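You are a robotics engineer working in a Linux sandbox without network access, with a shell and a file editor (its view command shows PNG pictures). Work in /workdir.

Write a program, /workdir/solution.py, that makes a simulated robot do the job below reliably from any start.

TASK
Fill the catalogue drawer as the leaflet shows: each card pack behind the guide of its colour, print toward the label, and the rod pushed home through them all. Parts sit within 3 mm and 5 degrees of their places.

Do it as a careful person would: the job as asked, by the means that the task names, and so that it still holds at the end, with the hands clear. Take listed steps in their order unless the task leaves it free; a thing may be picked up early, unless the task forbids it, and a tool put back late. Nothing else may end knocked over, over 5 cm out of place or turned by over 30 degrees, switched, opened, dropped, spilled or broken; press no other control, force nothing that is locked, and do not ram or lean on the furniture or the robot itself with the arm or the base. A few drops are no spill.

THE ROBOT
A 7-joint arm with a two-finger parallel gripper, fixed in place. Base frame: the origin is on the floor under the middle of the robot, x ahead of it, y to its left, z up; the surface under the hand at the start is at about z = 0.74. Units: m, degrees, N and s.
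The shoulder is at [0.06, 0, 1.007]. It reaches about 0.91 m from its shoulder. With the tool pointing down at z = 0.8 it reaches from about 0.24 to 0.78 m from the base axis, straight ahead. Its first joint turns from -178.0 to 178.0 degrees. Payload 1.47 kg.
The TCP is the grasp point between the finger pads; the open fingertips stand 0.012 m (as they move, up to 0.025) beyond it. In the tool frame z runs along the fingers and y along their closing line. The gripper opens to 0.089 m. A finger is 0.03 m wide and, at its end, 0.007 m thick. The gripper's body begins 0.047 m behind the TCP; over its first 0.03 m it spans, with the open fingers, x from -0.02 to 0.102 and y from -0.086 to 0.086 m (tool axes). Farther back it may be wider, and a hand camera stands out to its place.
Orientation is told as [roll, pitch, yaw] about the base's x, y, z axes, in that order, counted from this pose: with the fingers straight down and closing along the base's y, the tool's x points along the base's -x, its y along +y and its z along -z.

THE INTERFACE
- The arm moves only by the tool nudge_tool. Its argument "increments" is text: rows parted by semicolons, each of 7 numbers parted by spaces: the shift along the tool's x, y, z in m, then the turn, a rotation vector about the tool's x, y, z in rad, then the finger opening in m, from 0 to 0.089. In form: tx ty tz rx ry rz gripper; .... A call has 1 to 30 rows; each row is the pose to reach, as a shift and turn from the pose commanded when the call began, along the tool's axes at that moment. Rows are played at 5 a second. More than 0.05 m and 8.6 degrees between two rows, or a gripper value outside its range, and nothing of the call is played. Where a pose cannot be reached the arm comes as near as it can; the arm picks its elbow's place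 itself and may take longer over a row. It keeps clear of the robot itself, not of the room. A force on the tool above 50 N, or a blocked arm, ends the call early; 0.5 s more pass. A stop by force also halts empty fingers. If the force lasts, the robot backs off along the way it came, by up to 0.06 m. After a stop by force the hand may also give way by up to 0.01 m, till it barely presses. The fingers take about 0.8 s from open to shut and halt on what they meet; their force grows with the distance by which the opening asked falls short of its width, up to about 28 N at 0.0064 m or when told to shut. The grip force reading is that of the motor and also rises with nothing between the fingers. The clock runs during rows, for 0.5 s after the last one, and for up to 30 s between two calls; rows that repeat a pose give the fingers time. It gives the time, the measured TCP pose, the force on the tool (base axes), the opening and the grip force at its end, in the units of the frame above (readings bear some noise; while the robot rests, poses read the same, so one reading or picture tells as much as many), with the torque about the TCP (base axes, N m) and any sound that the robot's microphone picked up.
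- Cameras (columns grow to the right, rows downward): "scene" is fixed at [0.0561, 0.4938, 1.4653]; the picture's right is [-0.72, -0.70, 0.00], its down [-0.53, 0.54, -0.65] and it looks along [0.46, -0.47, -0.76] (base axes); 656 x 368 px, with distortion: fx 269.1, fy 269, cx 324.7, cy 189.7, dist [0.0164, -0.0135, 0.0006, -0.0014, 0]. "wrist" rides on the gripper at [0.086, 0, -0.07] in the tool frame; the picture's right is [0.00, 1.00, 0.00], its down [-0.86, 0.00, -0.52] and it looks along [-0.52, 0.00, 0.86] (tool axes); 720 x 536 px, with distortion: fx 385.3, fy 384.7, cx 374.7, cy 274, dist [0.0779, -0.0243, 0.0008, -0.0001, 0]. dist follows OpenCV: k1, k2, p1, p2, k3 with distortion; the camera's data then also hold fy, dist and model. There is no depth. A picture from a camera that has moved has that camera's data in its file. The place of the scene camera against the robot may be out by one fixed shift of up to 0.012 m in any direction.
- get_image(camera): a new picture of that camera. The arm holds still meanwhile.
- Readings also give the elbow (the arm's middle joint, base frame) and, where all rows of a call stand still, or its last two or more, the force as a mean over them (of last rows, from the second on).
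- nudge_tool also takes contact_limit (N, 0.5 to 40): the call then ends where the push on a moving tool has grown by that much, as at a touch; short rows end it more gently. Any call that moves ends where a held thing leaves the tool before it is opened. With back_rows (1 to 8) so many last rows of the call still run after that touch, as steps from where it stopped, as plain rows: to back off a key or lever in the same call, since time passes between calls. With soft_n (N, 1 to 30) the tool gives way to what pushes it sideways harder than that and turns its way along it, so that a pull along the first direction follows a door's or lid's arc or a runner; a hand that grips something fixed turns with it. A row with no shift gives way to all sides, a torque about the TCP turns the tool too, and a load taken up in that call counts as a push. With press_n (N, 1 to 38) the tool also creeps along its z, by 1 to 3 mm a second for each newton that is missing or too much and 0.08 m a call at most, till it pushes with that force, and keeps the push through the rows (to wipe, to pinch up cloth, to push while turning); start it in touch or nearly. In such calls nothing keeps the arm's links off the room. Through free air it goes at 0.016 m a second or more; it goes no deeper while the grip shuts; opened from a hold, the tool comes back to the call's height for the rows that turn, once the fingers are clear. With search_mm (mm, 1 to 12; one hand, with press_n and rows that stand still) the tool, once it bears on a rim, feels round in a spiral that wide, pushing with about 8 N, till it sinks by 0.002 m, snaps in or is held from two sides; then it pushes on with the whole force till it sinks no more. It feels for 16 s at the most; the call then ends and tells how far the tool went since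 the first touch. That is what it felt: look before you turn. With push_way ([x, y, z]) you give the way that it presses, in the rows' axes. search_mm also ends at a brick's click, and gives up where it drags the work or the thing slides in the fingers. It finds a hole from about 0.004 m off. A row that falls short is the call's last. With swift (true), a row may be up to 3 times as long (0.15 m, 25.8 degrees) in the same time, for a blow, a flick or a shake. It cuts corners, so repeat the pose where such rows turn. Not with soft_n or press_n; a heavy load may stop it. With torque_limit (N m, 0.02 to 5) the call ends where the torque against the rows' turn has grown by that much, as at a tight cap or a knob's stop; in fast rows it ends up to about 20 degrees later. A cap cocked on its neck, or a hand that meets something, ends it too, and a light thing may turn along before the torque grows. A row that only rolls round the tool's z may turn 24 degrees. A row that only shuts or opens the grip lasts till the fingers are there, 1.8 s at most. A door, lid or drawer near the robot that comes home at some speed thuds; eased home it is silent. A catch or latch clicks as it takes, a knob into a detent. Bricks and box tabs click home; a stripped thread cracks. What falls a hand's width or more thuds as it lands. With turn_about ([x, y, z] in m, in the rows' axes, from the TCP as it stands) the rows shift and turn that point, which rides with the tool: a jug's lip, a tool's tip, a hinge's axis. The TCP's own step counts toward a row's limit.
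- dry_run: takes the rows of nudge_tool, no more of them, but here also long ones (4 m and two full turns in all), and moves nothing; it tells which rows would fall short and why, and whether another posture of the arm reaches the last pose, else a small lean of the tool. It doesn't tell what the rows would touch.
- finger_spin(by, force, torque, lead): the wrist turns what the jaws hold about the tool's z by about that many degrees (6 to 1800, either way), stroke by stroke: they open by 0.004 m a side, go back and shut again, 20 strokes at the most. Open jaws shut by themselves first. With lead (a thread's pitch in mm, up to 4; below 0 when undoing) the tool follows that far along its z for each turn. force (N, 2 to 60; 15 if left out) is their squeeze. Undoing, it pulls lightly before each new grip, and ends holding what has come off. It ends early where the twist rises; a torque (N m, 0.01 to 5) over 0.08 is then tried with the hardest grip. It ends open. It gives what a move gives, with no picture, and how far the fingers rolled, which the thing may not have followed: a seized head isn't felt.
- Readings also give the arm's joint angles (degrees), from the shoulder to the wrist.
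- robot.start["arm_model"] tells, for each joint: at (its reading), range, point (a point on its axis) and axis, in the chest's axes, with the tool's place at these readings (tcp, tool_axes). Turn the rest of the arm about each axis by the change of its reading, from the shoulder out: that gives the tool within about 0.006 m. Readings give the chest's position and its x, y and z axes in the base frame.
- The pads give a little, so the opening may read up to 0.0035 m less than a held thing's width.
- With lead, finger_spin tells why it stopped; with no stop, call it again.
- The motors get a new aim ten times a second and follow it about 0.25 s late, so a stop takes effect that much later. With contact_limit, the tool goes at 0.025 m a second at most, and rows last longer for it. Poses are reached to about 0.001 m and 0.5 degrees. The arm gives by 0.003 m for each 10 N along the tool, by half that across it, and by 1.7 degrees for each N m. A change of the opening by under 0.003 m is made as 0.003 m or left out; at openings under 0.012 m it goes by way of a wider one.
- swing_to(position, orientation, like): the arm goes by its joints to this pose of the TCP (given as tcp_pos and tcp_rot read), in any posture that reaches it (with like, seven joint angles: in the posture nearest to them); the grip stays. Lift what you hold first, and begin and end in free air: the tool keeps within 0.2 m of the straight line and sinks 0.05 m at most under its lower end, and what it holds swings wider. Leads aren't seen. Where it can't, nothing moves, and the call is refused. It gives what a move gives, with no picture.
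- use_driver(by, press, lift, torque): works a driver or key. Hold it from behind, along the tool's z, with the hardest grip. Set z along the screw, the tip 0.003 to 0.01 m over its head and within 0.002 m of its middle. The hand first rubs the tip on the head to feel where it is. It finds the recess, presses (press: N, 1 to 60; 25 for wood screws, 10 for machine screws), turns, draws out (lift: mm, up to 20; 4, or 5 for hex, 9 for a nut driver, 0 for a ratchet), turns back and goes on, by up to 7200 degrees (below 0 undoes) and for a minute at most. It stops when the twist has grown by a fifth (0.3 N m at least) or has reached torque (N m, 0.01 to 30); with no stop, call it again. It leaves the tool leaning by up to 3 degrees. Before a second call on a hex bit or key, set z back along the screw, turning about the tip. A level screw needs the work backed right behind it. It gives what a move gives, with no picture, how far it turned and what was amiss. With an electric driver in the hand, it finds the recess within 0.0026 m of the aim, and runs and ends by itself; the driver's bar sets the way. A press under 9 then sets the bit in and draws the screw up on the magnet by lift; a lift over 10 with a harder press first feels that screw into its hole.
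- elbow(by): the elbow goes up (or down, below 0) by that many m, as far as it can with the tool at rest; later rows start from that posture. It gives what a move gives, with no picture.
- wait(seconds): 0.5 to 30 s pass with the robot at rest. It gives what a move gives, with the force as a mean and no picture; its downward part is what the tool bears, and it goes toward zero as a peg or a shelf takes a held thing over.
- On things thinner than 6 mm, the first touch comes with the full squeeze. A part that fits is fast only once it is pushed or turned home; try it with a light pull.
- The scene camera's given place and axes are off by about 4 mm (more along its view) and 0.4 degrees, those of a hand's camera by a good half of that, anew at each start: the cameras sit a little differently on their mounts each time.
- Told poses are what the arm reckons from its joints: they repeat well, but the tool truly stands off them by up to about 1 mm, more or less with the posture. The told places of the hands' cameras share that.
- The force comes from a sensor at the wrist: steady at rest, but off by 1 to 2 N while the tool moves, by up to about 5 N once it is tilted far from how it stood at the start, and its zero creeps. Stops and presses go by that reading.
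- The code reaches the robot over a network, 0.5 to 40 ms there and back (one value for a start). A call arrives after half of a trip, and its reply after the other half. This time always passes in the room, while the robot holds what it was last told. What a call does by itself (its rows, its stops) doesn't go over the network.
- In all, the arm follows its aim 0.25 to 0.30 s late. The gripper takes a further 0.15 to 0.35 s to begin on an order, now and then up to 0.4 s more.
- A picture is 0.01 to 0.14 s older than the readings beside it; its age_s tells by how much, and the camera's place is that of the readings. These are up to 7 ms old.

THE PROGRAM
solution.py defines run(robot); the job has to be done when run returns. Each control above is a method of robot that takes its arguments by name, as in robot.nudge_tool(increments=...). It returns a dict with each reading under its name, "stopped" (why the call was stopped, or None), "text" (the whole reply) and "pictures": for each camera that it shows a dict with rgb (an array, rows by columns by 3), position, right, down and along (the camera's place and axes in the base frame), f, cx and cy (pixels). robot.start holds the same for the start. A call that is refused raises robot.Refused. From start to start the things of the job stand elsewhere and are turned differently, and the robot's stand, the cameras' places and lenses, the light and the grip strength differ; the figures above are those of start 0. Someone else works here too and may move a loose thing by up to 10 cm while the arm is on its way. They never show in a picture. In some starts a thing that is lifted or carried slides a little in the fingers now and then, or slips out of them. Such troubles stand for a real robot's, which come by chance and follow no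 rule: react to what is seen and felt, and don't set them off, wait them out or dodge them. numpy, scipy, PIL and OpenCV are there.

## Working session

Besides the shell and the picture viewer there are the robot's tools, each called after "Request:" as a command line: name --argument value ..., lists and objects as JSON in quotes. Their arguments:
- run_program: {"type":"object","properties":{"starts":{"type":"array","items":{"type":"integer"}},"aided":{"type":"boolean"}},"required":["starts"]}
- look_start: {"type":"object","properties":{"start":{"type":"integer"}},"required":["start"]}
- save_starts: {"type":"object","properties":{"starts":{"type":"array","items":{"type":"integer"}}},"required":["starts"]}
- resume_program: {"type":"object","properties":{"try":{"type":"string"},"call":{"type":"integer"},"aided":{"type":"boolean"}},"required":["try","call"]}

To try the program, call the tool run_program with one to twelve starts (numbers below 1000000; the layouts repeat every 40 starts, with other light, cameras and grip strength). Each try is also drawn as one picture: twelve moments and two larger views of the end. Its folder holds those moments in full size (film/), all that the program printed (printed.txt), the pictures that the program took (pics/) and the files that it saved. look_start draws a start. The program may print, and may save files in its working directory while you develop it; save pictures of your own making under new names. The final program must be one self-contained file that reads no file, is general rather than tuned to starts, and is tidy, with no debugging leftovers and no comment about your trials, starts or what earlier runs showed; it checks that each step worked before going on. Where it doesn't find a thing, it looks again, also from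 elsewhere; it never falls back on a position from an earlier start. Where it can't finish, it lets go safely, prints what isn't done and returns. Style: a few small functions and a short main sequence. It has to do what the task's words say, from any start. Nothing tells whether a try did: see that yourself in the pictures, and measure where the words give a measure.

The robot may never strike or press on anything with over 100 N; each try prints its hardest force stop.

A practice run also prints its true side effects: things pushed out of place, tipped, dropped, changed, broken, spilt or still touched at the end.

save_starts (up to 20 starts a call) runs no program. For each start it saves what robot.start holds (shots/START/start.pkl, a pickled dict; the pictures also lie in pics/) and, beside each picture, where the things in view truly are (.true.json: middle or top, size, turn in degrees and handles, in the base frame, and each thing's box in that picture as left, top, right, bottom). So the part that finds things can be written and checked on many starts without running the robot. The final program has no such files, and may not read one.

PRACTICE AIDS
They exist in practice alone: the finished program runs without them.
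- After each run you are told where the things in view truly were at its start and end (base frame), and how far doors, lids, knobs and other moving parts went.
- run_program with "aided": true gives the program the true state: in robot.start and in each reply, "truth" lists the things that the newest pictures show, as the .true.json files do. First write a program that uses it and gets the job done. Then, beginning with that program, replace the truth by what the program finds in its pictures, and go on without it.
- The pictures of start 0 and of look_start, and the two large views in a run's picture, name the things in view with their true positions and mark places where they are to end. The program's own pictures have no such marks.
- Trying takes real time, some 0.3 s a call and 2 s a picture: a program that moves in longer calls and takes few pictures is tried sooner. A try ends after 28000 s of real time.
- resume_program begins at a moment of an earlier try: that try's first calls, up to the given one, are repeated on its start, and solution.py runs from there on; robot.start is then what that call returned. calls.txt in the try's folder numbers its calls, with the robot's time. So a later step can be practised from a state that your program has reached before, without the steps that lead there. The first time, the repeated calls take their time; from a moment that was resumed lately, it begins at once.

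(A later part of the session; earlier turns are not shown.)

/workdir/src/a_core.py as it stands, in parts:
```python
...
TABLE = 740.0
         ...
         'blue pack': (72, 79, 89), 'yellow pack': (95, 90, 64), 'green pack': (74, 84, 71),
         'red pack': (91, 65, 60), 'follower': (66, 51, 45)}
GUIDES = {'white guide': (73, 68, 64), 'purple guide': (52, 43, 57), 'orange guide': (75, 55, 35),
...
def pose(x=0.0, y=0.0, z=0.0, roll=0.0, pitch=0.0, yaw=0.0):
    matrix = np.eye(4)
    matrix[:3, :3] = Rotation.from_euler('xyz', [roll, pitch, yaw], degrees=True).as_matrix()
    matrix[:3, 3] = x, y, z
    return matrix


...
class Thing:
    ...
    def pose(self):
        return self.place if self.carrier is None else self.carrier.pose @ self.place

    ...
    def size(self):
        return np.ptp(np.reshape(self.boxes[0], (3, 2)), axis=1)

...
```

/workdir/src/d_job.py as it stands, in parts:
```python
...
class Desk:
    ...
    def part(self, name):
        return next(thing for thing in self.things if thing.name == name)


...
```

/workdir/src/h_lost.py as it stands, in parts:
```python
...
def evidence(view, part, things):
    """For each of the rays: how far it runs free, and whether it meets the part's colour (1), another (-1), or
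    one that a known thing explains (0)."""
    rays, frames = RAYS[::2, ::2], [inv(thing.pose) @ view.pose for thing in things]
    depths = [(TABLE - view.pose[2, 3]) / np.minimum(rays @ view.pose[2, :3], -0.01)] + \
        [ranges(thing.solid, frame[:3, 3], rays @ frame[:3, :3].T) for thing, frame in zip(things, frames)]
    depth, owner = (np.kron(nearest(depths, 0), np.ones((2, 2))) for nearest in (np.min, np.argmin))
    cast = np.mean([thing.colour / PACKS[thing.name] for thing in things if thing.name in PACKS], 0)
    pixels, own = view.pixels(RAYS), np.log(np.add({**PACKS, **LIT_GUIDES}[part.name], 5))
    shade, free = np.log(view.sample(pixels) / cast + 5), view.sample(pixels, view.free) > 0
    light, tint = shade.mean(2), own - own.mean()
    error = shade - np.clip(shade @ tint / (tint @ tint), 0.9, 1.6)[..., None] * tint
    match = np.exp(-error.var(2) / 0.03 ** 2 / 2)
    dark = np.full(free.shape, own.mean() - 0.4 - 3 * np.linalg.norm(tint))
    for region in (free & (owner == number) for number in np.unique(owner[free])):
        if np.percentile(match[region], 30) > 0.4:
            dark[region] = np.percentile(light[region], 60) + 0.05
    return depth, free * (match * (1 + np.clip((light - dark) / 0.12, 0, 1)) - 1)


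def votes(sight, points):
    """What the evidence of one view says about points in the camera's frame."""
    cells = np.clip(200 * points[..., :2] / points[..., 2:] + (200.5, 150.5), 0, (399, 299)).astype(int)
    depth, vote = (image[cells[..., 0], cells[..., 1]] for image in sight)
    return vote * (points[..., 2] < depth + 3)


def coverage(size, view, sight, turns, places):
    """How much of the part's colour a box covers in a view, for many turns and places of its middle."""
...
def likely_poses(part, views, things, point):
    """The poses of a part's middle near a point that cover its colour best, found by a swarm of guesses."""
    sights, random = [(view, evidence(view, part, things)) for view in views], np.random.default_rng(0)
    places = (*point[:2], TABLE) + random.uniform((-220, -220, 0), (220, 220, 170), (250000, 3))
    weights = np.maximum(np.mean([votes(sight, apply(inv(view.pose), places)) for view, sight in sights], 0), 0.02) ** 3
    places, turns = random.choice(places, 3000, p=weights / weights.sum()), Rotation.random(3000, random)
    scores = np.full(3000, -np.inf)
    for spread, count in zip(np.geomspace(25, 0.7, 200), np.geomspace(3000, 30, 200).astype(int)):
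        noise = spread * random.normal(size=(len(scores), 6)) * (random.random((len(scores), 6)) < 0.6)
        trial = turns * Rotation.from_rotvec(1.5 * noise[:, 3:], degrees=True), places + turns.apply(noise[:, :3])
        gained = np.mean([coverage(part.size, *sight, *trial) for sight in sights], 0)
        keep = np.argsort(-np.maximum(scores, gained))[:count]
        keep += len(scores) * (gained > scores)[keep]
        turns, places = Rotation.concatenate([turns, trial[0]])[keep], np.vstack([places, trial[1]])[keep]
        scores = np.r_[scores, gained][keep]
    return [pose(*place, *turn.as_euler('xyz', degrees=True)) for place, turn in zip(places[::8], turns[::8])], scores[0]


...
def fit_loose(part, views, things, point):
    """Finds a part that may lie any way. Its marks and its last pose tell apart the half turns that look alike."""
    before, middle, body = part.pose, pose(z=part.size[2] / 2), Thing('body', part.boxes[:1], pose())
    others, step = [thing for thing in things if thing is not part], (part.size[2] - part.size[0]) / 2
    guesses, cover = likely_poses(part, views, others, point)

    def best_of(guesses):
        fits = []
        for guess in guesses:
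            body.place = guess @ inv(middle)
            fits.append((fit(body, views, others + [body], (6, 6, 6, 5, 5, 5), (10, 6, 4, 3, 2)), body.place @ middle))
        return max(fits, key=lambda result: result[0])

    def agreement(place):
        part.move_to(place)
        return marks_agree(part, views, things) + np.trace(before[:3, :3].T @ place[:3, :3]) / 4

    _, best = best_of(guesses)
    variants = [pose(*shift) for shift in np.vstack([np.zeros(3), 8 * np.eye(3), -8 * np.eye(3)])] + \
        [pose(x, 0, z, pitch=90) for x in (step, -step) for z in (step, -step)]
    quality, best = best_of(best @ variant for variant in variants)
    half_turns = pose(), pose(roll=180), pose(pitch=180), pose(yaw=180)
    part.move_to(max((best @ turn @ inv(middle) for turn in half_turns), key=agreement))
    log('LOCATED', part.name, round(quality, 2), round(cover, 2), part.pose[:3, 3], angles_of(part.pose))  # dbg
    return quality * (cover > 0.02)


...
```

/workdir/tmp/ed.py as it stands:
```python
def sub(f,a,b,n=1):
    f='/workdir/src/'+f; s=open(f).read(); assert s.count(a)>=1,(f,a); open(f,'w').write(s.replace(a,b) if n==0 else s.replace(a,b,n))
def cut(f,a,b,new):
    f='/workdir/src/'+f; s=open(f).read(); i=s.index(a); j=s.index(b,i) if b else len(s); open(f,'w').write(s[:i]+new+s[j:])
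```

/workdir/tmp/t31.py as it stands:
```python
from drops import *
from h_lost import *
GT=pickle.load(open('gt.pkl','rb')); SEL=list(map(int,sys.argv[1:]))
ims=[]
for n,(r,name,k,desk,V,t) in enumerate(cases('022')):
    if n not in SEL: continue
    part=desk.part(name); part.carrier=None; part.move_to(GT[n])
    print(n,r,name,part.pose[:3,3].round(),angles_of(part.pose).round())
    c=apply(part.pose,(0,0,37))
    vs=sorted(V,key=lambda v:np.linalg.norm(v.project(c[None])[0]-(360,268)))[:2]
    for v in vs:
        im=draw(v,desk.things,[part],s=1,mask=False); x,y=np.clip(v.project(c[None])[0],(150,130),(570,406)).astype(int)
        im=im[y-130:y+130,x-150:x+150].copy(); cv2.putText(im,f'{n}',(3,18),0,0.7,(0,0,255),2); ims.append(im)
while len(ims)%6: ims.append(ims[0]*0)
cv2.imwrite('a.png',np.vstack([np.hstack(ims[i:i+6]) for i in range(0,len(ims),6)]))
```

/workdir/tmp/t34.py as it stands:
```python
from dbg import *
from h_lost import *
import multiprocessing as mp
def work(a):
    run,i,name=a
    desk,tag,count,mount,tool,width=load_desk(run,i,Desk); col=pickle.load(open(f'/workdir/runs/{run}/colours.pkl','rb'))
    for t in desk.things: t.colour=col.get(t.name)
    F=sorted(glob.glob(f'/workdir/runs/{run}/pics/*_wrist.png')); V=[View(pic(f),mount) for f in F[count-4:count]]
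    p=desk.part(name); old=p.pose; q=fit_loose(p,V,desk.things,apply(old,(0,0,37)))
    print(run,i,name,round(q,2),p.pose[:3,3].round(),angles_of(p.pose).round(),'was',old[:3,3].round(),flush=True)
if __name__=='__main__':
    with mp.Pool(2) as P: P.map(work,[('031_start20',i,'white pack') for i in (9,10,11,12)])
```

View /workdir/tmp/a.png

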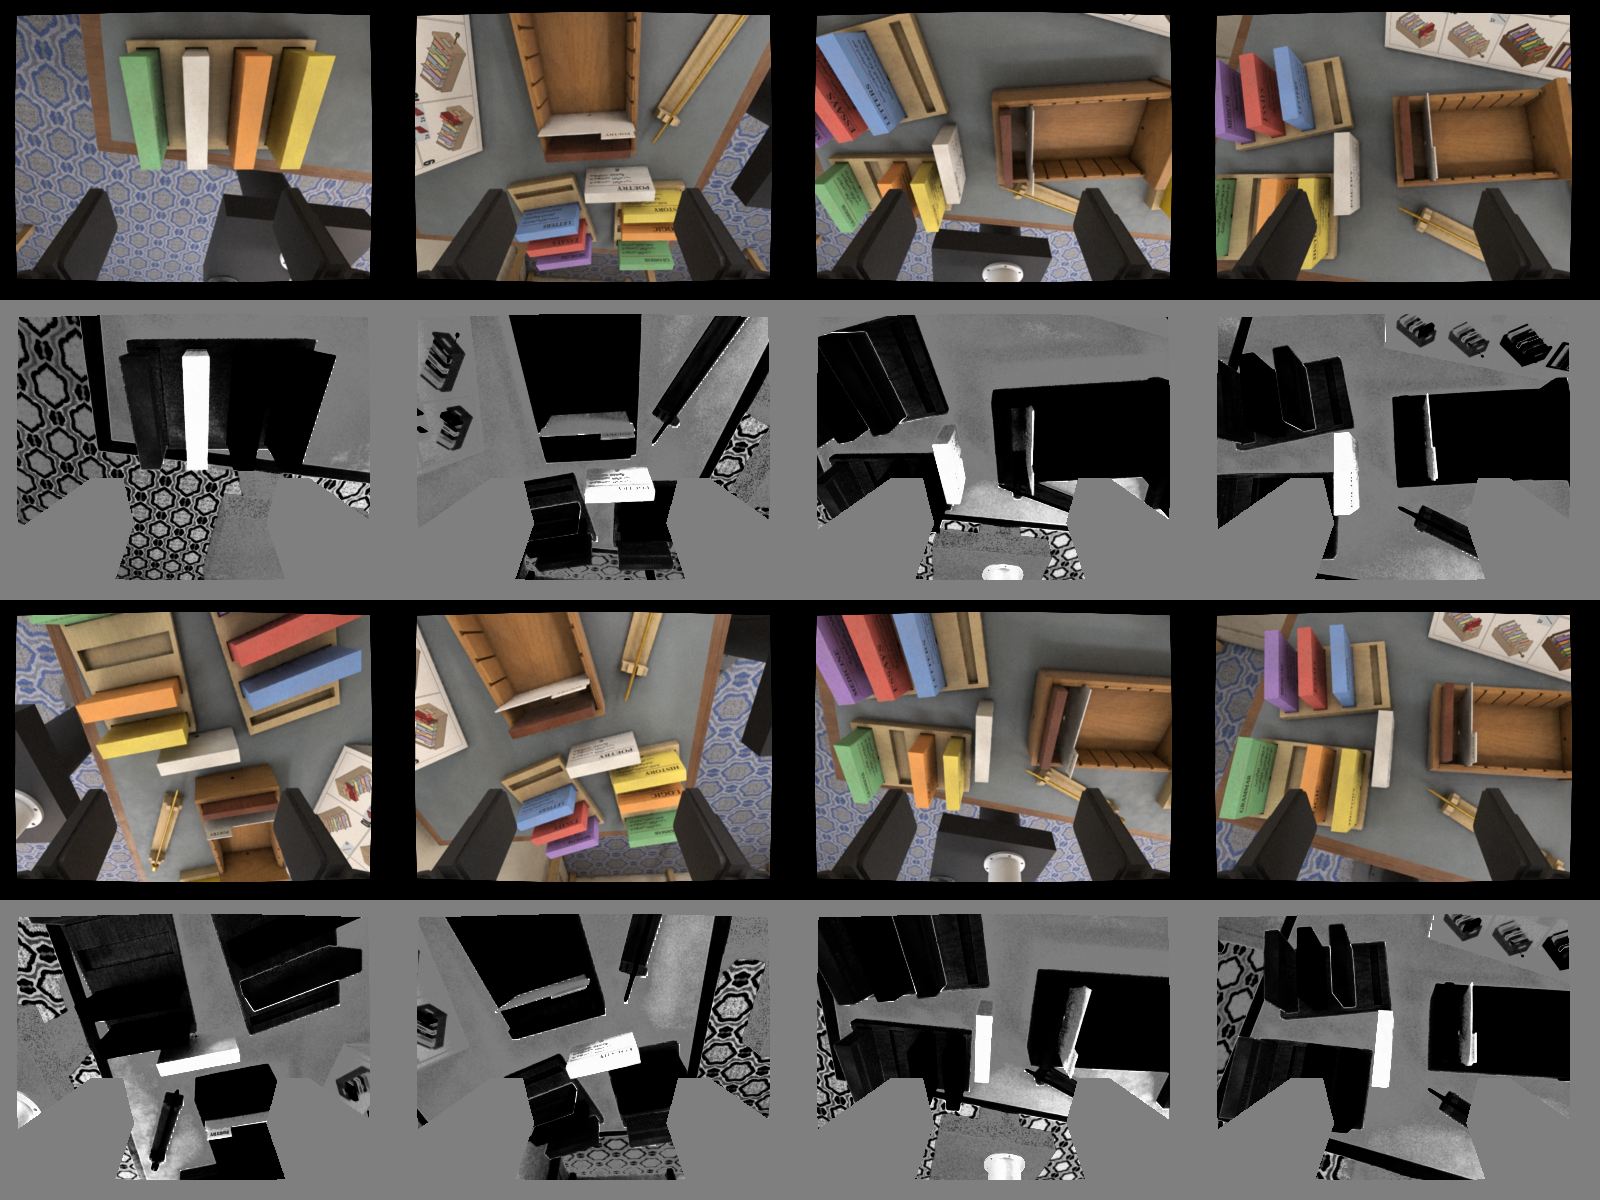

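```bash
cd /workdir/tmp && cp gt.pkl gt_keep.pkl && python - <<'E'
from ed import *
sub('h_lost.py',"gained = np.mean([coverage(part.size, *sight, *trial) for sight in sights], 0)","gained = np.mean([coverage(part.size, *sight, *trial) for sight in sights], 0) - (trial[1][:, 2] - TABLE) / 1500")
sub('h_lost.py',"return vote * (points[..., 2] < depth + 3)","return vote * (points[..., 2] < depth + 3) - 0.1 * (points[..., 2] < depth + 3) * (vote < 0.1)")
E
sed -i 's/for i in (9,10,11,12)/for i in (10,11,12)/' t34.py; python t34.py; timeout 500 python t25.py | awk '{print}' | tail -33 | cut -c1-90 | sort -n | awk '{printf "%s; ", $1" "$6" "$8" "$10} END{print ""}'; cp gt_keep.pkl gt.pkl
```

```text
031_start20 11 white pack 0.25 [374. 207.  89.] [-47.  34. 141.] was [482. 170. 803.]
031_start20 10 white pack 0.91 [484. 158. 739.] [ -0.  -0. -79.] was [483. 164. 823.]
031_start20 12 white pack 0.12 [484. 111. 263.] [-60.  35. -50.] was [482. 170. 802.]
0 0.75 0.5 3; good [3, 10, 13,; 1 0.96 0.6 3; 2 0.91 0.9 3; 3 0.07 523.2 -1; 4 0.84 1.4 3; 5 0.97 0.8 3; 6 0.92 1.1 3; 7 0.77 0.4 -1; 8 0.11 512.0 2; 9 0.97 1.1 3; 10 0.38 651.0 3; 11 0.90 0.8 3; 12 0.07 505.7 1; 13 0.34 441.8 False; 14 0.82 0.4 3; 15 err turn [; 16 0.74 1.3 3; 17 0.72 1.0 3; 18 0.94 543.7 1; 19 0.70 1.3 3; 20 0.89 1.2 3; 21 0.93 1.2 3; 22 0.09 543.5 2; 23 err turn [; 24 0.08 579.3 2; 25 0.93 0.5 3; 26 0.28 573.0 2; 27 0.85 0.9 3; 28 0.76 1.0 3; 29 0.92 0.8 3; 30 0.15 664.7 1; 31 0.97 0.9 3; 
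```

```bash
cd /workdir/tmp && python - <<'E'
from ed import *
sub('h_lost.py',"gained = np.mean([coverage(part.size, *sight, *trial) for sight in sights], 0) - (trial[1][:, 2] - TABLE) / 1500","gained = np.mean([coverage(part.size, *sight, *trial) for sight in sights], 0) - abs(trial[1][:, 2] - TABLE) / 1500")
sub('h_lost.py',"return vote * (points[..., 2] < depth + 3) - 0.1 * (points[..., 2] < depth + 3) * (vote < 0.1)","return (vote - 0.1) * (points[..., 2] < depth + 3)")
E
python t34.py; timeout 500 python t25.py > t25.txt; grep "good" t25.txt; grep -v good t25.txt | sed 's/follower/follower x/' | sort -n | awk '{printf "%s; ", $1" "$6" "$8" "$10} END{print ""}'; cp gt_keep.pkl gt.pkl; grep LOCATED log.txt | awk '{print $5}' | tr '\n' ' '
```

```text
031_start20 10 white pack 0.91 [484. 158. 739.] [  0.  -0. -79.] was [483. 164. 823.]
031_start20 11 white pack 0.97 [484. 158. 740.] [  0.  -0. -79.] was [482. 170. 803.]
031_start20 12 white pack 0.89 [484. 158. 740.] [  0.  -0. -79.] was [482. 170. 802.]
good 27 of 32 bad [8, 10, 12, 13, 18] gt 31
0 0.71 0.5 3; 1 0.96 0.6 3; 2 0.91 1.0 3; 3 0.83 0.8 3; 4 0.84 1.4 3; 5 0.97 0.8 3; 6 0.91 1.1 3; 7 0.77 0.4 -1; 8 0.76 66.4 1; 9 0.98 1.1 3; 10 0.00 57.0 1; 11 0.90 0.8 3; 12 0.92 62.7 1; 13 0.00 55.2 False; 14 0.83 0.4 3; 15 0.77 0.6 3; 16 0.74 1.3 3; 17 0.72 0.9 3; 18 0.97 62.6 2; 19 0.65 1.3 3; 20 0.93 0.9 3; 21 0.93 1.2 3; 22 0.83 1.6 3; 23 0.79 0.6 3; 24 0.86 2.2 3; 25 0.93 0.5 3; 26 0.83 1.5 3; 27 0.86 0.9 3; 28 0.80 1.0 3; 29 0.92 0.8 3; 30 0.89 1.2 3; 31 0.97 0.9 3; 
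0.74 0.63 0.42 0.58 0.63 0.45 0.21 0.03 0.12 0.46 -0.0 0.01 0.75 0.33 [558.66 0.74 0.58 0.69 0.65 0.27 0.17 0.3 [595.29 0.08 0.51 0.78 0.73 0.22 0.06 0.85 0.46 
```

```bash
cd /workdir/tmp && cat > ev25.sh <<'E'
python t34.py; timeout 500 python t25.py > t25.txt; grep "good" t25.txt; grep -v good t25.txt | sed 's/follower/follower x/' | sort -n | awk '$8>3||$10!=3{printf "%s; ", $1" "$6" "$8" "$10} END{print ""}'; cp gt_keep.pkl gt.pkl
E
python - <<'E'
from ed import *
sub('h_lost.py',"""    variants = [pose(*shift) for shift in np.vstack([np.zeros(3), 8 * np.eye(3), -8 * np.eye(3)])] + \\
        [pose(x, 0, z, pitch=90) for x in (step, -step) for z in (step, -step)]
    quality, best = best_of(best @ variant for variant in variants)
""","""    quality, best = best_of(best @ pose(*shift) for shift in np.vstack([np.zeros(3), 8 * np.eye(3), -8 * np.eye(3)]))
""")
sub('h_lost.py',"others, step = [thing for thing in things if thing is not part], (part.size[2] - part.size[0]) / 2","others = [thing for thing in things if thing is not part]")
E
bash ev25.sh
python - <<'E'
from ed import *
sub('h_lost.py'," - abs(trial[1][:, 2] - TABLE) / 1500","")
E
bash ev25.sh
```

```text
031_start20 10 white pack 0.91 [484. 158. 739.] [  0.  -0. -79.] was [483. 164. 823.]
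031_start20 11 white pack 0.97 [484. 158. 740.] [  0.  -0. -79.] was [482. 170. 803.]
031_start20 12 white pack 0.89 [484. 158. 740.] [  0.  -0. -79.] was [482. 170. 802.]
good 28 of 32 bad [8, 10, 13, 18] gt 31
7 0.77 0.4 -1; 8 0.76 66.4 1; 10 0.00 57.0 1; 13 0.00 55.2 False; 18 0.83 28.3 3; 
031_start20 10 white pack 0.47 [484. 159. 817.] [180.  16. 101.] was [483. 164. 823.]
031_start20 11 white pack 0.97 [484. 158. 740.] [  0.  -0. -79.] was [482. 170. 803.]
031_start20 12 white pack 0.9 [484. 158. 740.] [  0.  -0. -79.] was [482. 170. 802.]
good 29 of 32 bad [10, 13, 18] gt 31
7 0.77 0.4 -1; 10 0.00 72.2 1; 13 0.00 273.1 False; 18 0.82 28.3 3; 
```

```bash
cd /workdir/tmp && python - <<'E'
from ed import *
sub('h_lost.py',"for sight in sights], 0)\n        keep","for sight in sights], 0) - \\\n            abs(trial[1][:, 2] - TABLE) * part.size[0] / 36000\n        keep")
sub('h_lost.py',"return (vote - 0.1) * (points[..., 2] < depth + 3)","return vote * (points[..., 2] < depth + 3)")
E
bash ev25.sh; python - <<'E'
from ed import *
sub('h_lost.py',"return vote * (points[..., 2] < depth + 3)","return (vote - 0.04) * (points[..., 2] < depth + 3)")
E
bash ev25.sh
```

```text
031_start20 10 white pack 0.46 [482. 170. 802.] [ -6.  89. -85.] was [483. 164. 823.]
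031_start20 11 white pack 0.31 [485. 156. 825.] [-180.   28.  101.] was [482. 170. 803.]
031_start20 12 white pack 0.37 [484. 159. 820.] [180.  25. 101.] was [482. 170. 802.]
good 30 of 32 bad [10, 13] gt 31
7 0.77 0.4 -1; 10 0.54 49.9 1; 13 0.00 278.9 False; 
031_start20 11 white pack 0.97 [484. 158. 740.] [  0.  -0. -79.] was [482. 170. 803.]
031_start20 10 white pack 0.48 [484. 159. 817.] [180.  16. 101.] was [483. 164. 823.]
031_start20 12 white pack 0.89 [484. 158. 740.] [  0.  -0. -79.] was [482. 170. 802.]
good 30 of 32 bad [10, 13] gt 31
7 0.77 0.4 -1; 10 0.00 41.0 0; 13 0.00 37.1 False; 
```

```bash
cd /workdir/tmp && python - <<'E'
from ed import *
sub('h_lost.py',"return (vote - 0.04) * (points[..., 2] < depth + 3)","return vote * (points[..., 2] < depth + 3)")
sub('h_lost.py',"return depth, free * (match * (1 + np.clip((light - dark) / 0.12, 0, 1)) - 1)","return depth, free * (match * (1 + np.clip((light - dark) / 0.12, 0, 1)) - 1 - 0.1 * ('pack' in part.name))")
sub('h_lost.py',"""        gained = np.mean([coverage(part.size, *sight, *trial) for sight in sights], 0) - \\
            abs(trial[1][:, 2] - TABLE) * part.size[0] / 36000
""","""        gained = np.mean([coverage(part.size, *sight, *trial) for sight in sights], 0)
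        gained -= abs(trial[1][:, 2] - TABLE) / 1500 * ('pack' in part.name)
""")
E
bash ev25.sh; python t31.py 10
```

```text
031_start20 10 white pack 0.91 [484. 158. 739.] [ -0.  -0. -79.] was [483. 164. 823.]
031_start20 11 white pack 0.97 [484. 158. 740.] [  0.  -0. -79.] was [482. 170. 803.]
031_start20 12 white pack 0.89 [484. 158. 740.] [  0.  -0. -79.] was [482. 170. 802.]
good 31 of 32 bad [13] gt 31
7 0.77 0.4 -1; 13 0.00 226.7 False; 
10 022_start3 blue guide [ 594. -202.  739.] [ -0. -16. -93.]
```

```bash
cd /workdir && ls src tmp | head -120 && wc -l src/*.py && cat src/build.py
```

```text
src:
a_core.py
b_find.py
build.py
c_arm.py
d_job.py
e_parts.py
f_rod.py
g_room.py
h_lost.py
m_main.py

tmp:
RL.pkl
W.pkl
a.png
b.png
ba.py
ba0.pkl
cfg.py
col.py
colours.pkl
data.py
dbg.py
drops.py
ed.py
ev25.sh
gt.pkl
gt_keep.pkl
kin.py
l0.txt
l1.txt
l2.txt
last.py
lay.py
lib0.py
loc.py
located.pkl
log.txt
m1.py
m_scene_0.png
m_scene_10.png
m_wrist_0.png
m_wrist_10.png
meas.py
mont.py
mp.py
o1.png
o2.png
placed.py
reach.py
res.py
show.py
src_v1
src_v2
stress.py
sum.sh
t1.py
t10.py
t11.py
t12.py
t13.py
t14.py
t15.py
t16.py
t2.py
t20.py
t21.py
t22.py
t23.py
t24.py
t25.py
t25.txt
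t26.py
t27.py
t28.py
t29.py
t3.py
t30.py
t31.py
t32.py
t33.py
t34.py
t35.py
t4.py
t5.py
t6.py
t7.py
t8.py
t9.py
tab.py
v.png
x1.py
x2.py
x3.py
x4.py
x5.py
x6.py
x7.py
x8.py
z1.py
z2.py
z3.py
z4.py
z5.py
z6.py
  299 src/a_core.py
  132 src/b_find.py
   12 src/build.py
  157 src/c_arm.py
  129 src/d_job.py
  233 src/e_parts.py
  135 src/f_rod.py
   96 src/g_room.py
  242 src/h_lost.py
   33 src/m_main.py
 1468 total
import sys,re
final='final' in sys.argv
extra=[a for a in sys.argv[1:] if a.endswith('.py')]
out=''
import glob
for f in sorted(glob.glob('/workdir/src/[a-y]_*.py'))+extra:
    s=open(f).read()
    s=re.sub(r'^from [a-z]_\w+ import \*\n','',s,flags=re.M)
    out+=s.strip('\n')+'\n\n\n'
if final: out=''.join(l for l in out.splitlines(True) if not l.rstrip().endswith('# dbg'))
out=re.sub(r'\n{4,}','\n\n\n',out).rstrip('\n')+'\n'
open('/workdir/solution.py','w').write(out); compile(out,'solution','exec'); print(len(out.splitlines()),'lines')
```

```bash
cd /workdir && cat src/a_core.py src/c_arm.py
```

```text
import contextlib
import itertools

import cv2
import numpy as np
from scipy import fft
from scipy.optimize import linear_sum_assignment
from scipy.spatial.transform import Rotation

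# Lengths are in mm and angles in degrees. A box is (x0, x1, y0, y1, z0, z1) in its thing's frame.
TABLE = 740.0
SLOTS = -90 + 32 * np.arange(7)
DRAWER = [(-144.5, -134, -73.5, 73.5, 0, 66), (-134, 108, 67.5, 73.5, 0, 66), (-134, 108, -73.5, -67.5, 0, 66),
          (108, 126, -78, 78, 0, 94), (-134, 108, -67.5, 67.5, 0, 14),
          *((x - 1.3, x + 1.3, y - 0.15, y + 0.15, 18, 54) for x in SLOTS for y in (-63.3, 63.3))]
RIBS_AND_PULL = [(-134, 108, 63.5, 67.5, 14, 64), (-134, 108, -67.5, -63.5, 14, 64), (126, 145, -3, 3, 43, 58)]
CONTENTS = [(-134, 108, -67, 67, 14, 108)]
PACK = [(-12, 12, -62.5, 62.5, 0, 75)]
FOLLOWER = [(-7, 7, -62.5, 62.5, 0, 78)]
GUIDE = [(-1, 1, -67, 67, 0, 75)]
PACK_STAND = [(-108, 108, -72, 72, 0, 18)]
GUIDE_STAND = [(-126, 126, -75.5, 75.5, 0, 26)]
ROD = [(-272, 0, -2.4, 2.4, -0.3, 0.3), (0, 20, -9, 9, -0.3, 0.3)]
REST = [(-228, -9, -20, 20, 0, 6), (-228, -216, -20, 20, 6, 29), (-21, -9, -20, 20, 6, 29)]
LEAFLET = [(-210, 210, 12 * i, 170, 20 * i, 20 * i + 27) for i in range(13)]

# The leaflet's order, from the back of the drawer to its label, with the place of each guide's tab.
TABS = {'white': -42, 'purple': 42, 'orange': 0, 'blue': -42, 'yellow': 42, 'green': 0, 'red': -42}
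# The red, green and blue of each part, up to the light's strength and cast.
PACKS = {'white pack': (95, 94, 92), 'purple pack': (80, 71, 85), 'orange pack': (96, 80, 61),
         'blue pack': (72, 79, 89), 'yellow pack': (95, 90, 64), 'green pack': (74, 84, 71),
         'red pack': (91, 65, 60), 'follower': (66, 51, 45)}
GUIDES = {'white guide': (73, 68, 64), 'purple guide': (52, 43, 57), 'orange guide': (75, 55, 35),
          'blue guide': (39, 45, 59), 'yellow guide': (81, 72, 37), 'green guide': (39, 52, 39),
          'red guide': (64, 39, 37)}
LIT_GUIDES = {'white guide': (88, 84, 80), 'purple guide': (60, 47, 68), 'orange guide': (90, 64, 40),
              'blue guide': (42, 55, 78), 'yellow guide': (87, 78, 37), 'green guide': (56, 74, 56),
              'red guide': (82, 47, 44)}
ON_TABLE = (5, 5, 0, 0, 0, 3)
CARRY, SWING = 185, 245
CAMERA = (86, 0, -70, -31.1, 0, 90)
CELL = 4.0
GRID = np.stack(np.meshgrid(np.arange(-300, 1140, CELL), np.arange(-960, 960, CELL)), -1)


# ---------------------------------------------------------------- geometry

def pose(x=0.0, y=0.0, z=0.0, roll=0.0, pitch=0.0, yaw=0.0):
    matrix = np.eye(4)
    matrix[:3, :3] = Rotation.from_euler('xyz', [roll, pitch, yaw], degrees=True).as_matrix()
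    matrix[:3, 3] = x, y, z
    return matrix


ON_FRONT, AGAINST_FRONT = pose(117, 0, 94), pose(88.5, 0, 14, pitch=12)


def inv(matrix):
    return np.linalg.inv(matrix)


def apply(matrix, points):
    return np.asarray(points, float) @ matrix[:3, :3].T + matrix[:3, 3]


def yaw_of(matrix):
    return np.degrees(np.arctan2(matrix[1, 0], matrix[0, 0]))


def wrap(angle):
    return (angle + 180) % 360 - 180


def azimuth(matrix):
    return np.degrees(np.arctan2(matrix[1, 3], matrix[0, 3]))


def angles_of(matrix):
    return Rotation.from_matrix(matrix[:3, :3]).as_euler('xyz', degrees=True)


def apart(first, second):
    return np.linalg.norm((first - second)[:3, 3])


def lattice(xs, ys, zs):
    return np.stack(np.meshgrid(xs, ys, zs, indexing='ij'), -1).astype(float)


def cloud(xs, ys, zs):
    return lattice(xs, ys, zs).reshape(-1, 3)


def inside(boxes, points):
    boxes, points = np.asarray(boxes, float), points[..., None, :]
    return ((points > boxes[:, ::2]) & (points < boxes[:, 1::2])).all(-1).any(-1)


def lowest(boxes, frame):
    return frame[2, 3] + (np.reshape(boxes, (-1, 3, 2)) * frame[2, :3, None]).min(2).sum(1).min()


def ranges(boxes, eye, rays):
    """After how many of its lengths each ray from the eye enters one of the boxes."""
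    boxes, rays = np.asarray(boxes, float), rays[..., None, :] + 1e-9
    low, high = (boxes[:, ::2] + 0.05 - eye) / rays, (boxes[:, 1::2] - 0.05 - eye) / rays
    enter, leave = np.minimum(low, high).max(-1), np.maximum(low, high).min(-1)
    return np.where((enter < leave) & (leave > 0), enter, np.inf).min(-1)


def outline(boxes, step=3.0):
    """Points along the outer edges of a body made of boxes, and the direction of the edge at each."""
    points, directions = [], []
    for box in np.reshape(boxes, (-1, 3, 2)).astype(float):
        for a, b, c in ((0, 1, 2), (1, 2, 0), (2, 0, 1)):
            count = int((box[a, 1] - box[a, 0]) / step)
            edge = np.zeros((2, 2, count, 3))
            edge[..., a] = np.linspace(*box[a], 2 * count + 1)[1::2]
            edge[..., b], edge[..., c] = box[b][:, None, None], box[c][:, None]
            edge, axes = edge.reshape(-1, 3), np.eye(3)
            filled = sum(inside(boxes, edge + 0.2 * (i * axes[b] + j * axes[c])) for i in (-1, 1) for j in (-1, 1))
            points.append(edge[filled == 1])
            directions.append(np.tile(axes[a], (len(points[-1]), 1)))
    return np.vstack(points), np.vstack(directions)


class Thing:
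    """A rigid thing: its boxes, and its pose on the table or on the thing that carries it."""

    def __init__(self, name, boxes, place, carrier=None, faint=()):
        self.name, self.boxes, self.place, self.carrier, self.faint = name, boxes, place, carrier, faint
        self.colour, self.misses, self.fumbles = None, 0, 0

    @property
    def solid(self):
        return [*self.boxes, *self.faint]

    @property
    def pose(self):
        return self.place if self.carrier is None else self.carrier.pose @ self.place

    @property
    def size(self):
        return np.ptp(np.reshape(self.boxes[0], (3, 2)), axis=1)

    def move_to(self, target):
        self.place = target if self.carrier is None else inv(self.carrier.pose) @ target

    def hand_over(self, carrier):
        where, self.carrier = self.pose, carrier
        self.move_to(where)

    def load(self, things):
        return [thing for thing in things if thing.carrier is self]

    def meets(self, boxes, frame, margin):
        """Tells whether boxes at a pose come within a margin of the thing: whether no axis parts them."""
        own, other = (np.reshape(body, (-1, 3, 2)) for body in (self.solid, boxes))
        frame = inv(self.pose) @ frame
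        sides = frame[:3, :3].T
        axes = np.vstack([np.eye(3), sides, np.cross(np.eye(3)[:, None], sides).reshape(9, 3)]).T
        gaps = np.abs((apply(frame, other.mean(2)) - own.mean(2)[:, None]) @ axes)
        spans = (np.ptp(own, axis=2) @ np.abs(axes))[:, None] + np.ptp(other, axis=2) @ np.abs(sides @ axes)
        return (gaps <= spans / 2 + margin * np.linalg.norm(axes, axis=0) + 1e-6).all(2).any()

    def edges(self, things):
        """The outline of the thing and of what it carries."""
        pieces = [(np.eye(4), *outline(self.boxes))] + [(t.place, *outline(t.boxes)) for t in self.load(things)]
        return (np.vstack([apply(place, points) for place, points, _ in pieces]),
                np.vstack([directions @ place[:3, :3].T for place, _, directions in pieces]))


# ---------------------------------------------------------------- vision

class View:
    """A picture of the wrist camera. The mount is the camera's error on the hand, shared by all views."""

    def __init__(self, picture, mount, opening=89.0):
        self.rgb = cv2.GaussianBlur(np.sqrt(picture['rgb'].astype(np.float32) / 255), (0, 0), 0.8)
        self.told = np.eye(4)
        self.told[:3] = np.column_stack([picture['right'], picture['down'], picture['along'],
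                                         1000 * np.array(picture['position'])])
        self.lens, self.mount = picture, mount
        self.free = np.zeros(self.rgb.shape[:2], np.uint8)
        self.free[4:-4, 4:-4] = 1
        for side in (-1, 1):
            inner, outer = side * (opening / 2 - 3), side * (opening / 2 + 14)
            corners = [(x, y, z) for x in (-18, 18) for y, z in
                       ((inner, 28 - 0.0018 * opening ** 2), (outer, 28 - 0.0018 * opening ** 2),
                        (inner, -35), (outer + side * 22, -35))]
            pixels = self.pixels(apply(inv(pose(*CAMERA)), corners))
            cv2.fillConvexPoly(self.free, cv2.convexHull(pixels.astype(np.int32)), 0)

    @property
    def pose(self):
        return self.told @ pose(*self.mount)

    def pixels(self, local):
        k1, k2, p1, p2, _ = self.lens['dist']
        x, y = (np.clip(local[..., i] / np.maximum(local[..., 2], 1), -1.5, 1.5) for i in (0, 1))
        r = x * x + y * y
        radial = 1 + k1 * r + k2 * r * r
        return np.stack([(x * radial + 2 * p1 * x * y + p2 * (r + 2 * x * x)) * self.lens['f'] + self.lens['cx'],
                         (y * radial + 2 * p2 * x * y + p1 * (r + 2 * y * y)) * self.lens['fy'] + self.lens['cy']], -1)

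    def project(self, points):
        return self.pixels(apply(inv(self.pose), points))

    def sample(self, pixels, image=None):
        image = self.rgb if image is None else image
        grid = np.float32(pixels if pixels.ndim == 3 else pixels[None])
        values = cv2.remap(image, grid[..., 0], grid[..., 1], cv2.INTER_LINEAR)
        return values if pixels.ndim == 3 else values[0]

    def sees(self, points, things):
        seen = self.sample(self.project(points), self.free) > 0
        for thing in things:
            back = inv(thing.pose)
            eye = apply(back, self.pose[:3, 3])
            seen[seen] = ranges(thing.solid, eye, apply(back, points[seen]) - eye) > 1
        return seen


def match_edges(view, points, directions, reach):
    """For points on expected edges: the pixel of the nearby edge in the picture, the normal, and its strength."""
    pixels = view.project(points)
    along = view.project(points + directions) - pixels
    along /= np.linalg.norm(along, axis=1, keepdims=True) + 1e-9
    normal = along[:, ::-1] * [1, -1]
    offsets = np.arange(-reach - 1, reach + 1.1, 0.5)
    line = pixels[:, None] + offsets[:, None] * normal[:, None]
    profile = sum(view.sample(line + shift * along[:, None]) for shift in (-2, -1, 0, 1, 2)) / 5
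    slope = np.linalg.norm(profile[:, 2:] - profile[:, :-2], axis=2)
    before, middle, after = slope[:, :-2], slope[:, 1:-1], slope[:, 2:]
    peaks = np.where((middle >= before) & (middle > after), middle, 0)
    best = np.arange(len(points)), np.argmax(np.sqrt(peaks) / (1 + (offsets[2:-2] / reach) ** 2), axis=1)
    between = 0.25 * (before - after)[best] / np.minimum((before - 2 * middle + after)[best], -1e-6)
    found = pixels + (offsets[2:-2][best[1]] + np.clip(between, -0.25, 0.25))[:, None] * normal
    return found, normal, peaks[best]


def fit(thing, views, things, freedom, reaches=(6, 4, 3, 2, 2), calibrate=False):
    """Moves a thing, with what it carries, until its edges lie on those in the views.

    freedom is how far each of its six coordinates may be off. Returns the share of edges that were found."""
    start, mount = thing.pose, views[0].mount
    points, directions = thing.edges(things)
    spread = np.r_[freedom, np.array([3, 3, 3, 0.3, 0.3, 0.3]) * calibrate]
    free, state, mount_before = np.flatnonzero(spread), np.zeros(12), mount.copy()

    def errors(values):
        frame, camera = start @ pose(*values[:6]), pose(*(mount_before + values[6:]))
        return np.concatenate([((view.pixels(apply(inv(view.told @ camera) @ frame, p)) - found) * normal).sum(1)
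                               for view, p, found, normal, _ in matches])

    for reach in reaches:
        matches, lengthwise, frame = [], [], thing.pose
        for view in views:
            seen = view.sees(apply(frame, points), things)
            if seen.any():
                matches.append((view, points[seen], *match_edges(
                    view, apply(frame, points[seen]), directions[seen] @ frame[:3, :3].T, reach)))
                lengthwise.append(np.abs(directions[seen, 0]) > 0.5)
        if sum(len(match[1]) for match in matches) < 20:
            return 0.0
        strength = np.concatenate([match[4] for match in matches])
        for _ in range(3):
            error = errors(state)
            jacobian = np.column_stack([(errors(state + 0.01 * np.eye(12)[i]) - error) / 0.01 for i in free])
            weight = 0.2 * np.minimum(strength / 0.04, 1) ** 2 / (1 + (error / (0.3 * reach)) ** 2) ** 2
            state[free] -= np.linalg.solve(jacobian.T @ (weight[:, None] * jacobian) + np.diag(spread[free] ** -2.0),
                                           jacobian.T @ (weight * error) + state[free] / spread[free] ** 2)
        thing.move_to(start @ pose(*state[:6]))
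        mount[:] = mount_before + state[6:]
    good, lengthwise = (np.abs(errors(state)) < 1.2) & (strength > 0.012), np.concatenate(lengthwise)
    share = min((good[group].sum() + 10 * good.mean()) / (group.sum() + 10) for group in (lengthwise, ~lengthwise))
    return share * min(len(good) / 30, 1)


def best_fit(thing, views, things, freedom=ON_TABLE, shifts=((0,), (0, 5), (0, -5), (5,), (-5,)), **options):
    """The best of several fits, each begun with another shift, as edges that lie close together can be mixed up."""
    mount = views[0].mount
    start, mount_before, fits = thing.place, mount.copy(), []
    for shift in shifts:
        thing.place, mount[:] = start @ pose(*shift), mount_before
        fits.append((fit(thing, views, things, freedom, **options), thing.place, mount.copy()))
        if fits[-1][0] > 0.85:
            break
    quality, thing.place, mount[:] = max(fits, key=lambda result: result[0] + 0.03 * (result is fits[0]))
    return quality
np.set_printoptions(precision=1, suppress=True, linewidth=200)  # dbg
LOG = []  # dbg
def log(*a): print(*a, file=open('log.txt', 'a' if LOG else 'w')); LOG.append(0)  # dbg
SNAPS = []  # dbg
def snap(tag, arm, desk):  # dbg
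    import pickle  # dbg
    SNAPS.append((tag, arm.count, arm.mount.copy(), arm.pose, arm.aim, arm.width, [(t.name, t.boxes, t.pose, 'hand' if t.carrier is arm else t.carrier and desk.things.index(t.carrier), t.faint) for t in desk.things]))  # dbg
    pickle.dump(SNAPS, open('snaps.pkl', 'wb'))  # dbg
    pickle.dump({t.name: t.colour for t in desk.things}, open('colours.pkl', 'wb'))  # dbg
from b_find import *


# ---------------------------------------------------------------- the arm

class Failed(Exception):
    """A step that didn't work."""


class Dropped(Failed):
    """What the fingers held has left them."""


def fingertips(x, y, z, heading, lean):
    """The tool's pose with the fingertips at a point, the camera toward the heading, and the fingers leaning that way."""
    return pose(x, y, z, 0, 180 + lean, 180 + heading) @ pose(z=-25)


def heading_of(tool):
    """The tool's heading, counted so that the last joint stays within its range."""
    return azimuth(tool) + wrap(np.degrees(np.arctan2(tool[0, 1], -tool[1, 1])) - azimuth(tool))


def between(start, end, step):
    """Poses along the straight way from one pose of the tool to another."""
    first, last = heading_of(start), heading_of(end)
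    rest = [Rotation.from_matrix((pose(yaw=-h) @ p)[:3, :3]) for h, p in ((first, start), (last, end))]
    turn, shift = (rest[1] * rest[0].inv()).as_rotvec(), (end - start)[:3, 3]
    count = int(max(np.linalg.norm(shift) / step, (abs(last - first) + np.degrees(np.linalg.norm(turn))) / 8)) + 1
    path = []
    for share in np.arange(1, count + 1) / count:
        path.append(pose(*start[:3, 3] + share * shift, yaw=first + share * (last - first)))
        path[-1][:3, :3] = path[-1][:3, :3] @ (Rotation.from_rotvec(share * turn) * rest[0]).as_matrix()
    return path


def raised(tool, height):
    """The same pose, lifted until the fingertips are at least that high over the table."""
    return pose(z=max(TABLE + height - apply(tool, (0, 0, 25))[2], 0)) @ tool


def backed(tool, distance):
    """The same pose, drawn back upward in the plane between the fingers."""
    up = (0, 0, 1) - tool[2, 1] * tool[:3, 1]
    return pose(*distance * up / np.linalg.norm(up)) @ tool


class Arm:
    def __init__(self, robot):
        self.robot, self.state, self.mount = robot, robot.start, np.zeros(6)
        self.aim, self.opening, self.held = self.pose, 89.0, 0.0
        self.model = {key: np.array(value, float) for key, value in robot.start['arm_model'].items()}

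    @property
    def pose(self):
        return pose(*1000 * np.array(self.state['tcp_pos']), *self.state['tcp_rot']) @ pose(pitch=180)

    @property
    def width(self):
        return 1000 * self.state['width']

    def forward(self, angles):
        """The tool's place and axes at these joint angles, and a point and the axis of each joint."""
        turns = Rotation.from_rotvec(self.model['axis'] * (angles - self.model['at'])[:, None], degrees=True)
        turn, shift, points, axes = np.eye(3), np.array(self.state['chest position']), [], []
        for joint, point, axis in zip(turns.as_matrix(), self.model['point'], self.model['axis']):
            points.append(turn @ point + shift)
            axes.append(turn @ axis)
            turn, shift = turn @ joint, shift + turn @ (point - joint @ point)
        return turn @ self.model['tcp'] + shift, turn @ self.model['tool_axes'].T, np.array(points), np.array(axes)

    def posture(self, tool):
        """Joint angles for a pose of the tool, with the elbow up and a little reach to spare; None if there are none."""
        goal = apply(pose(yaw=azimuth(tool)), (8, 0, 0)) + tool[:3, 3]
        angles = np.array([azimuth(tool), 10, 0, 110, 0, 70, azimuth(tool) - heading_of(tool)])
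        for _ in range(30):
            place, turn, points, axes = self.forward(angles)
            error = np.r_[goal / 1000 - place, 0.3 * Rotation.from_matrix(tool[:3, :3] @ turn.T).as_rotvec()]
            if np.linalg.norm(error) < 0.001:
                return angles
            jacobian = np.vstack([np.cross(axes, place - points).T, 0.3 * axes.T]) * (1, 1, 0, 1, 1, 1, 1)
            change = np.degrees(jacobian.T @ np.linalg.solve(jacobian @ jacobian.T + 1e-4 * np.eye(6), error))
            angles = np.clip(angles + change * min(1, 25 / np.abs(change).max()), *(self.model['range'] + (7, -7)).T)
        return None

    def reaches(self, *tools):
        return all(self.posture(tool) is not None for tool in tools)

    def play(self, path, **options):
        """Follows a list of poses. Returns False if the arm was stopped or fell short."""
        for first in range(0, len(path), 30):
            steps = [inv(self.aim) @ tool for tool in path[first:first + 30]]
            rows = [(*step[:3, 3] / 1000, *Rotation.from_matrix(step[:3, :3]).as_rotvec(), self.opening / 1000)
                    for step in steps]
            self.state = self.robot.nudge_tool(
                increments=';'.join(' '.join(f'{value:.6f}' for value in row) for row in rows), **options)
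            self.aim = self.aim @ steps[-1]
            if self.held and self.width < (self.held + self.opening) / 2:
                log('DROPPED', str(self.state['stopped'])[:18], self.pose[:3, 3], self.state['time_s'], self.state['text'].splitlines()[-2][:14])  # dbg
                self.aim, self.held = self.pose, 0.0
                raise Dropped('a part slipped out of the fingers')
            if self.state['stopped'] or apart(self.aim, self.pose) > 8:
                log('  stop', str(self.state['stopped'])[11:34], (self.aim - self.pose)[:3, 3], self.state['force'])  # dbg
                self.aim = self.pose
                return False
        return True

    def move(self, *goals, step=40, **options):
        legs = zip((self.aim,) + goals, goals)
        return self.play([tool for start, end in legs for tool in between(start, end, step)], **options)

    def travel(self, goal, height=CARRY):
        """Goes to a pose in free air by way of a safe height, and brings the elbow up again if it has strayed."""
        above = raised(goal, height)
        arrived = self.move(raised(self.aim, height), above)
        like = self.posture(above)
        if like is not None and (not arrived or abs(self.state['joint angles'][2]) > 20):
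            log('  swing', arrived, self.state['joint angles'], like)  # dbg
            with contextlib.suppress(self.robot.Refused):
                self.state = self.robot.swing_to(position=(above[:3, 3] / 1000).tolist(), like=like.tolist(),
                                                 orientation=angles_of(above @ pose(pitch=180)).tolist())
                self.aim = above
        if not self.move(goal):
            raise Failed('the arm could not get there')
        drift = (self.pose - self.aim)[:3, 3]
        if np.linalg.norm(drift) > 1.2:
            self.aim = pose(*0.7 * drift) @ self.aim

    def grip(self, opening):
        self.opening, self.held = opening, 0.0
        self.play([self.aim] * 3)
        self.held = self.width if self.width > opening + 1 else 0.0

    def take(self, thing, grip, width):
        """Shuts the fingers at a grip on a thing, lightly if on its edges. Tells whether they hold its width."""
        self.grip(width - 3 if width > 70 else 0)
        log('   gripped', round(self.width, 1), self.state['gripper_force'], self.state['force'])  # dbg
        if not self.held or abs(self.width - width) > 1.5 + width / 30:
            return False
        error = inv(self.pose) @ thing.pose @ grip
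        thing.carrier, thing.place = self, pose(error[0, 3], 0, error[2, 3], pitch=angles_of(error)[1]) @ inv(grip)
        return True

    def picture(self):
        self.count = getattr(self, 'count', 0) + 1  # dbg
        return View(self.robot.get_image(camera='wrist')['pictures']['wrist'], self.mount, self.width)

    def look(self, point, heading=None, distance=330, slant=0):
        """Takes a picture of a point from above, or at a slant from the side of the heading."""
        heading = azimuth(pose(*point)) if heading is None else heading
        for lean in sorted((28, 20, 10, 0, 40, 50), key=lambda lean: abs(24 - slant - lean)):
            camera = pose(*point, 0, 180 + lean, 180 + heading) @ pose(0, 0, 0, *CAMERA[3:]) @ pose(z=-distance)
            if self.reaches(camera @ inv(pose(*CAMERA))):
                self.opening = 89.0
                self.travel(camera @ inv(pose(*CAMERA)), SWING)
                return [self.picture()]
        return []
```

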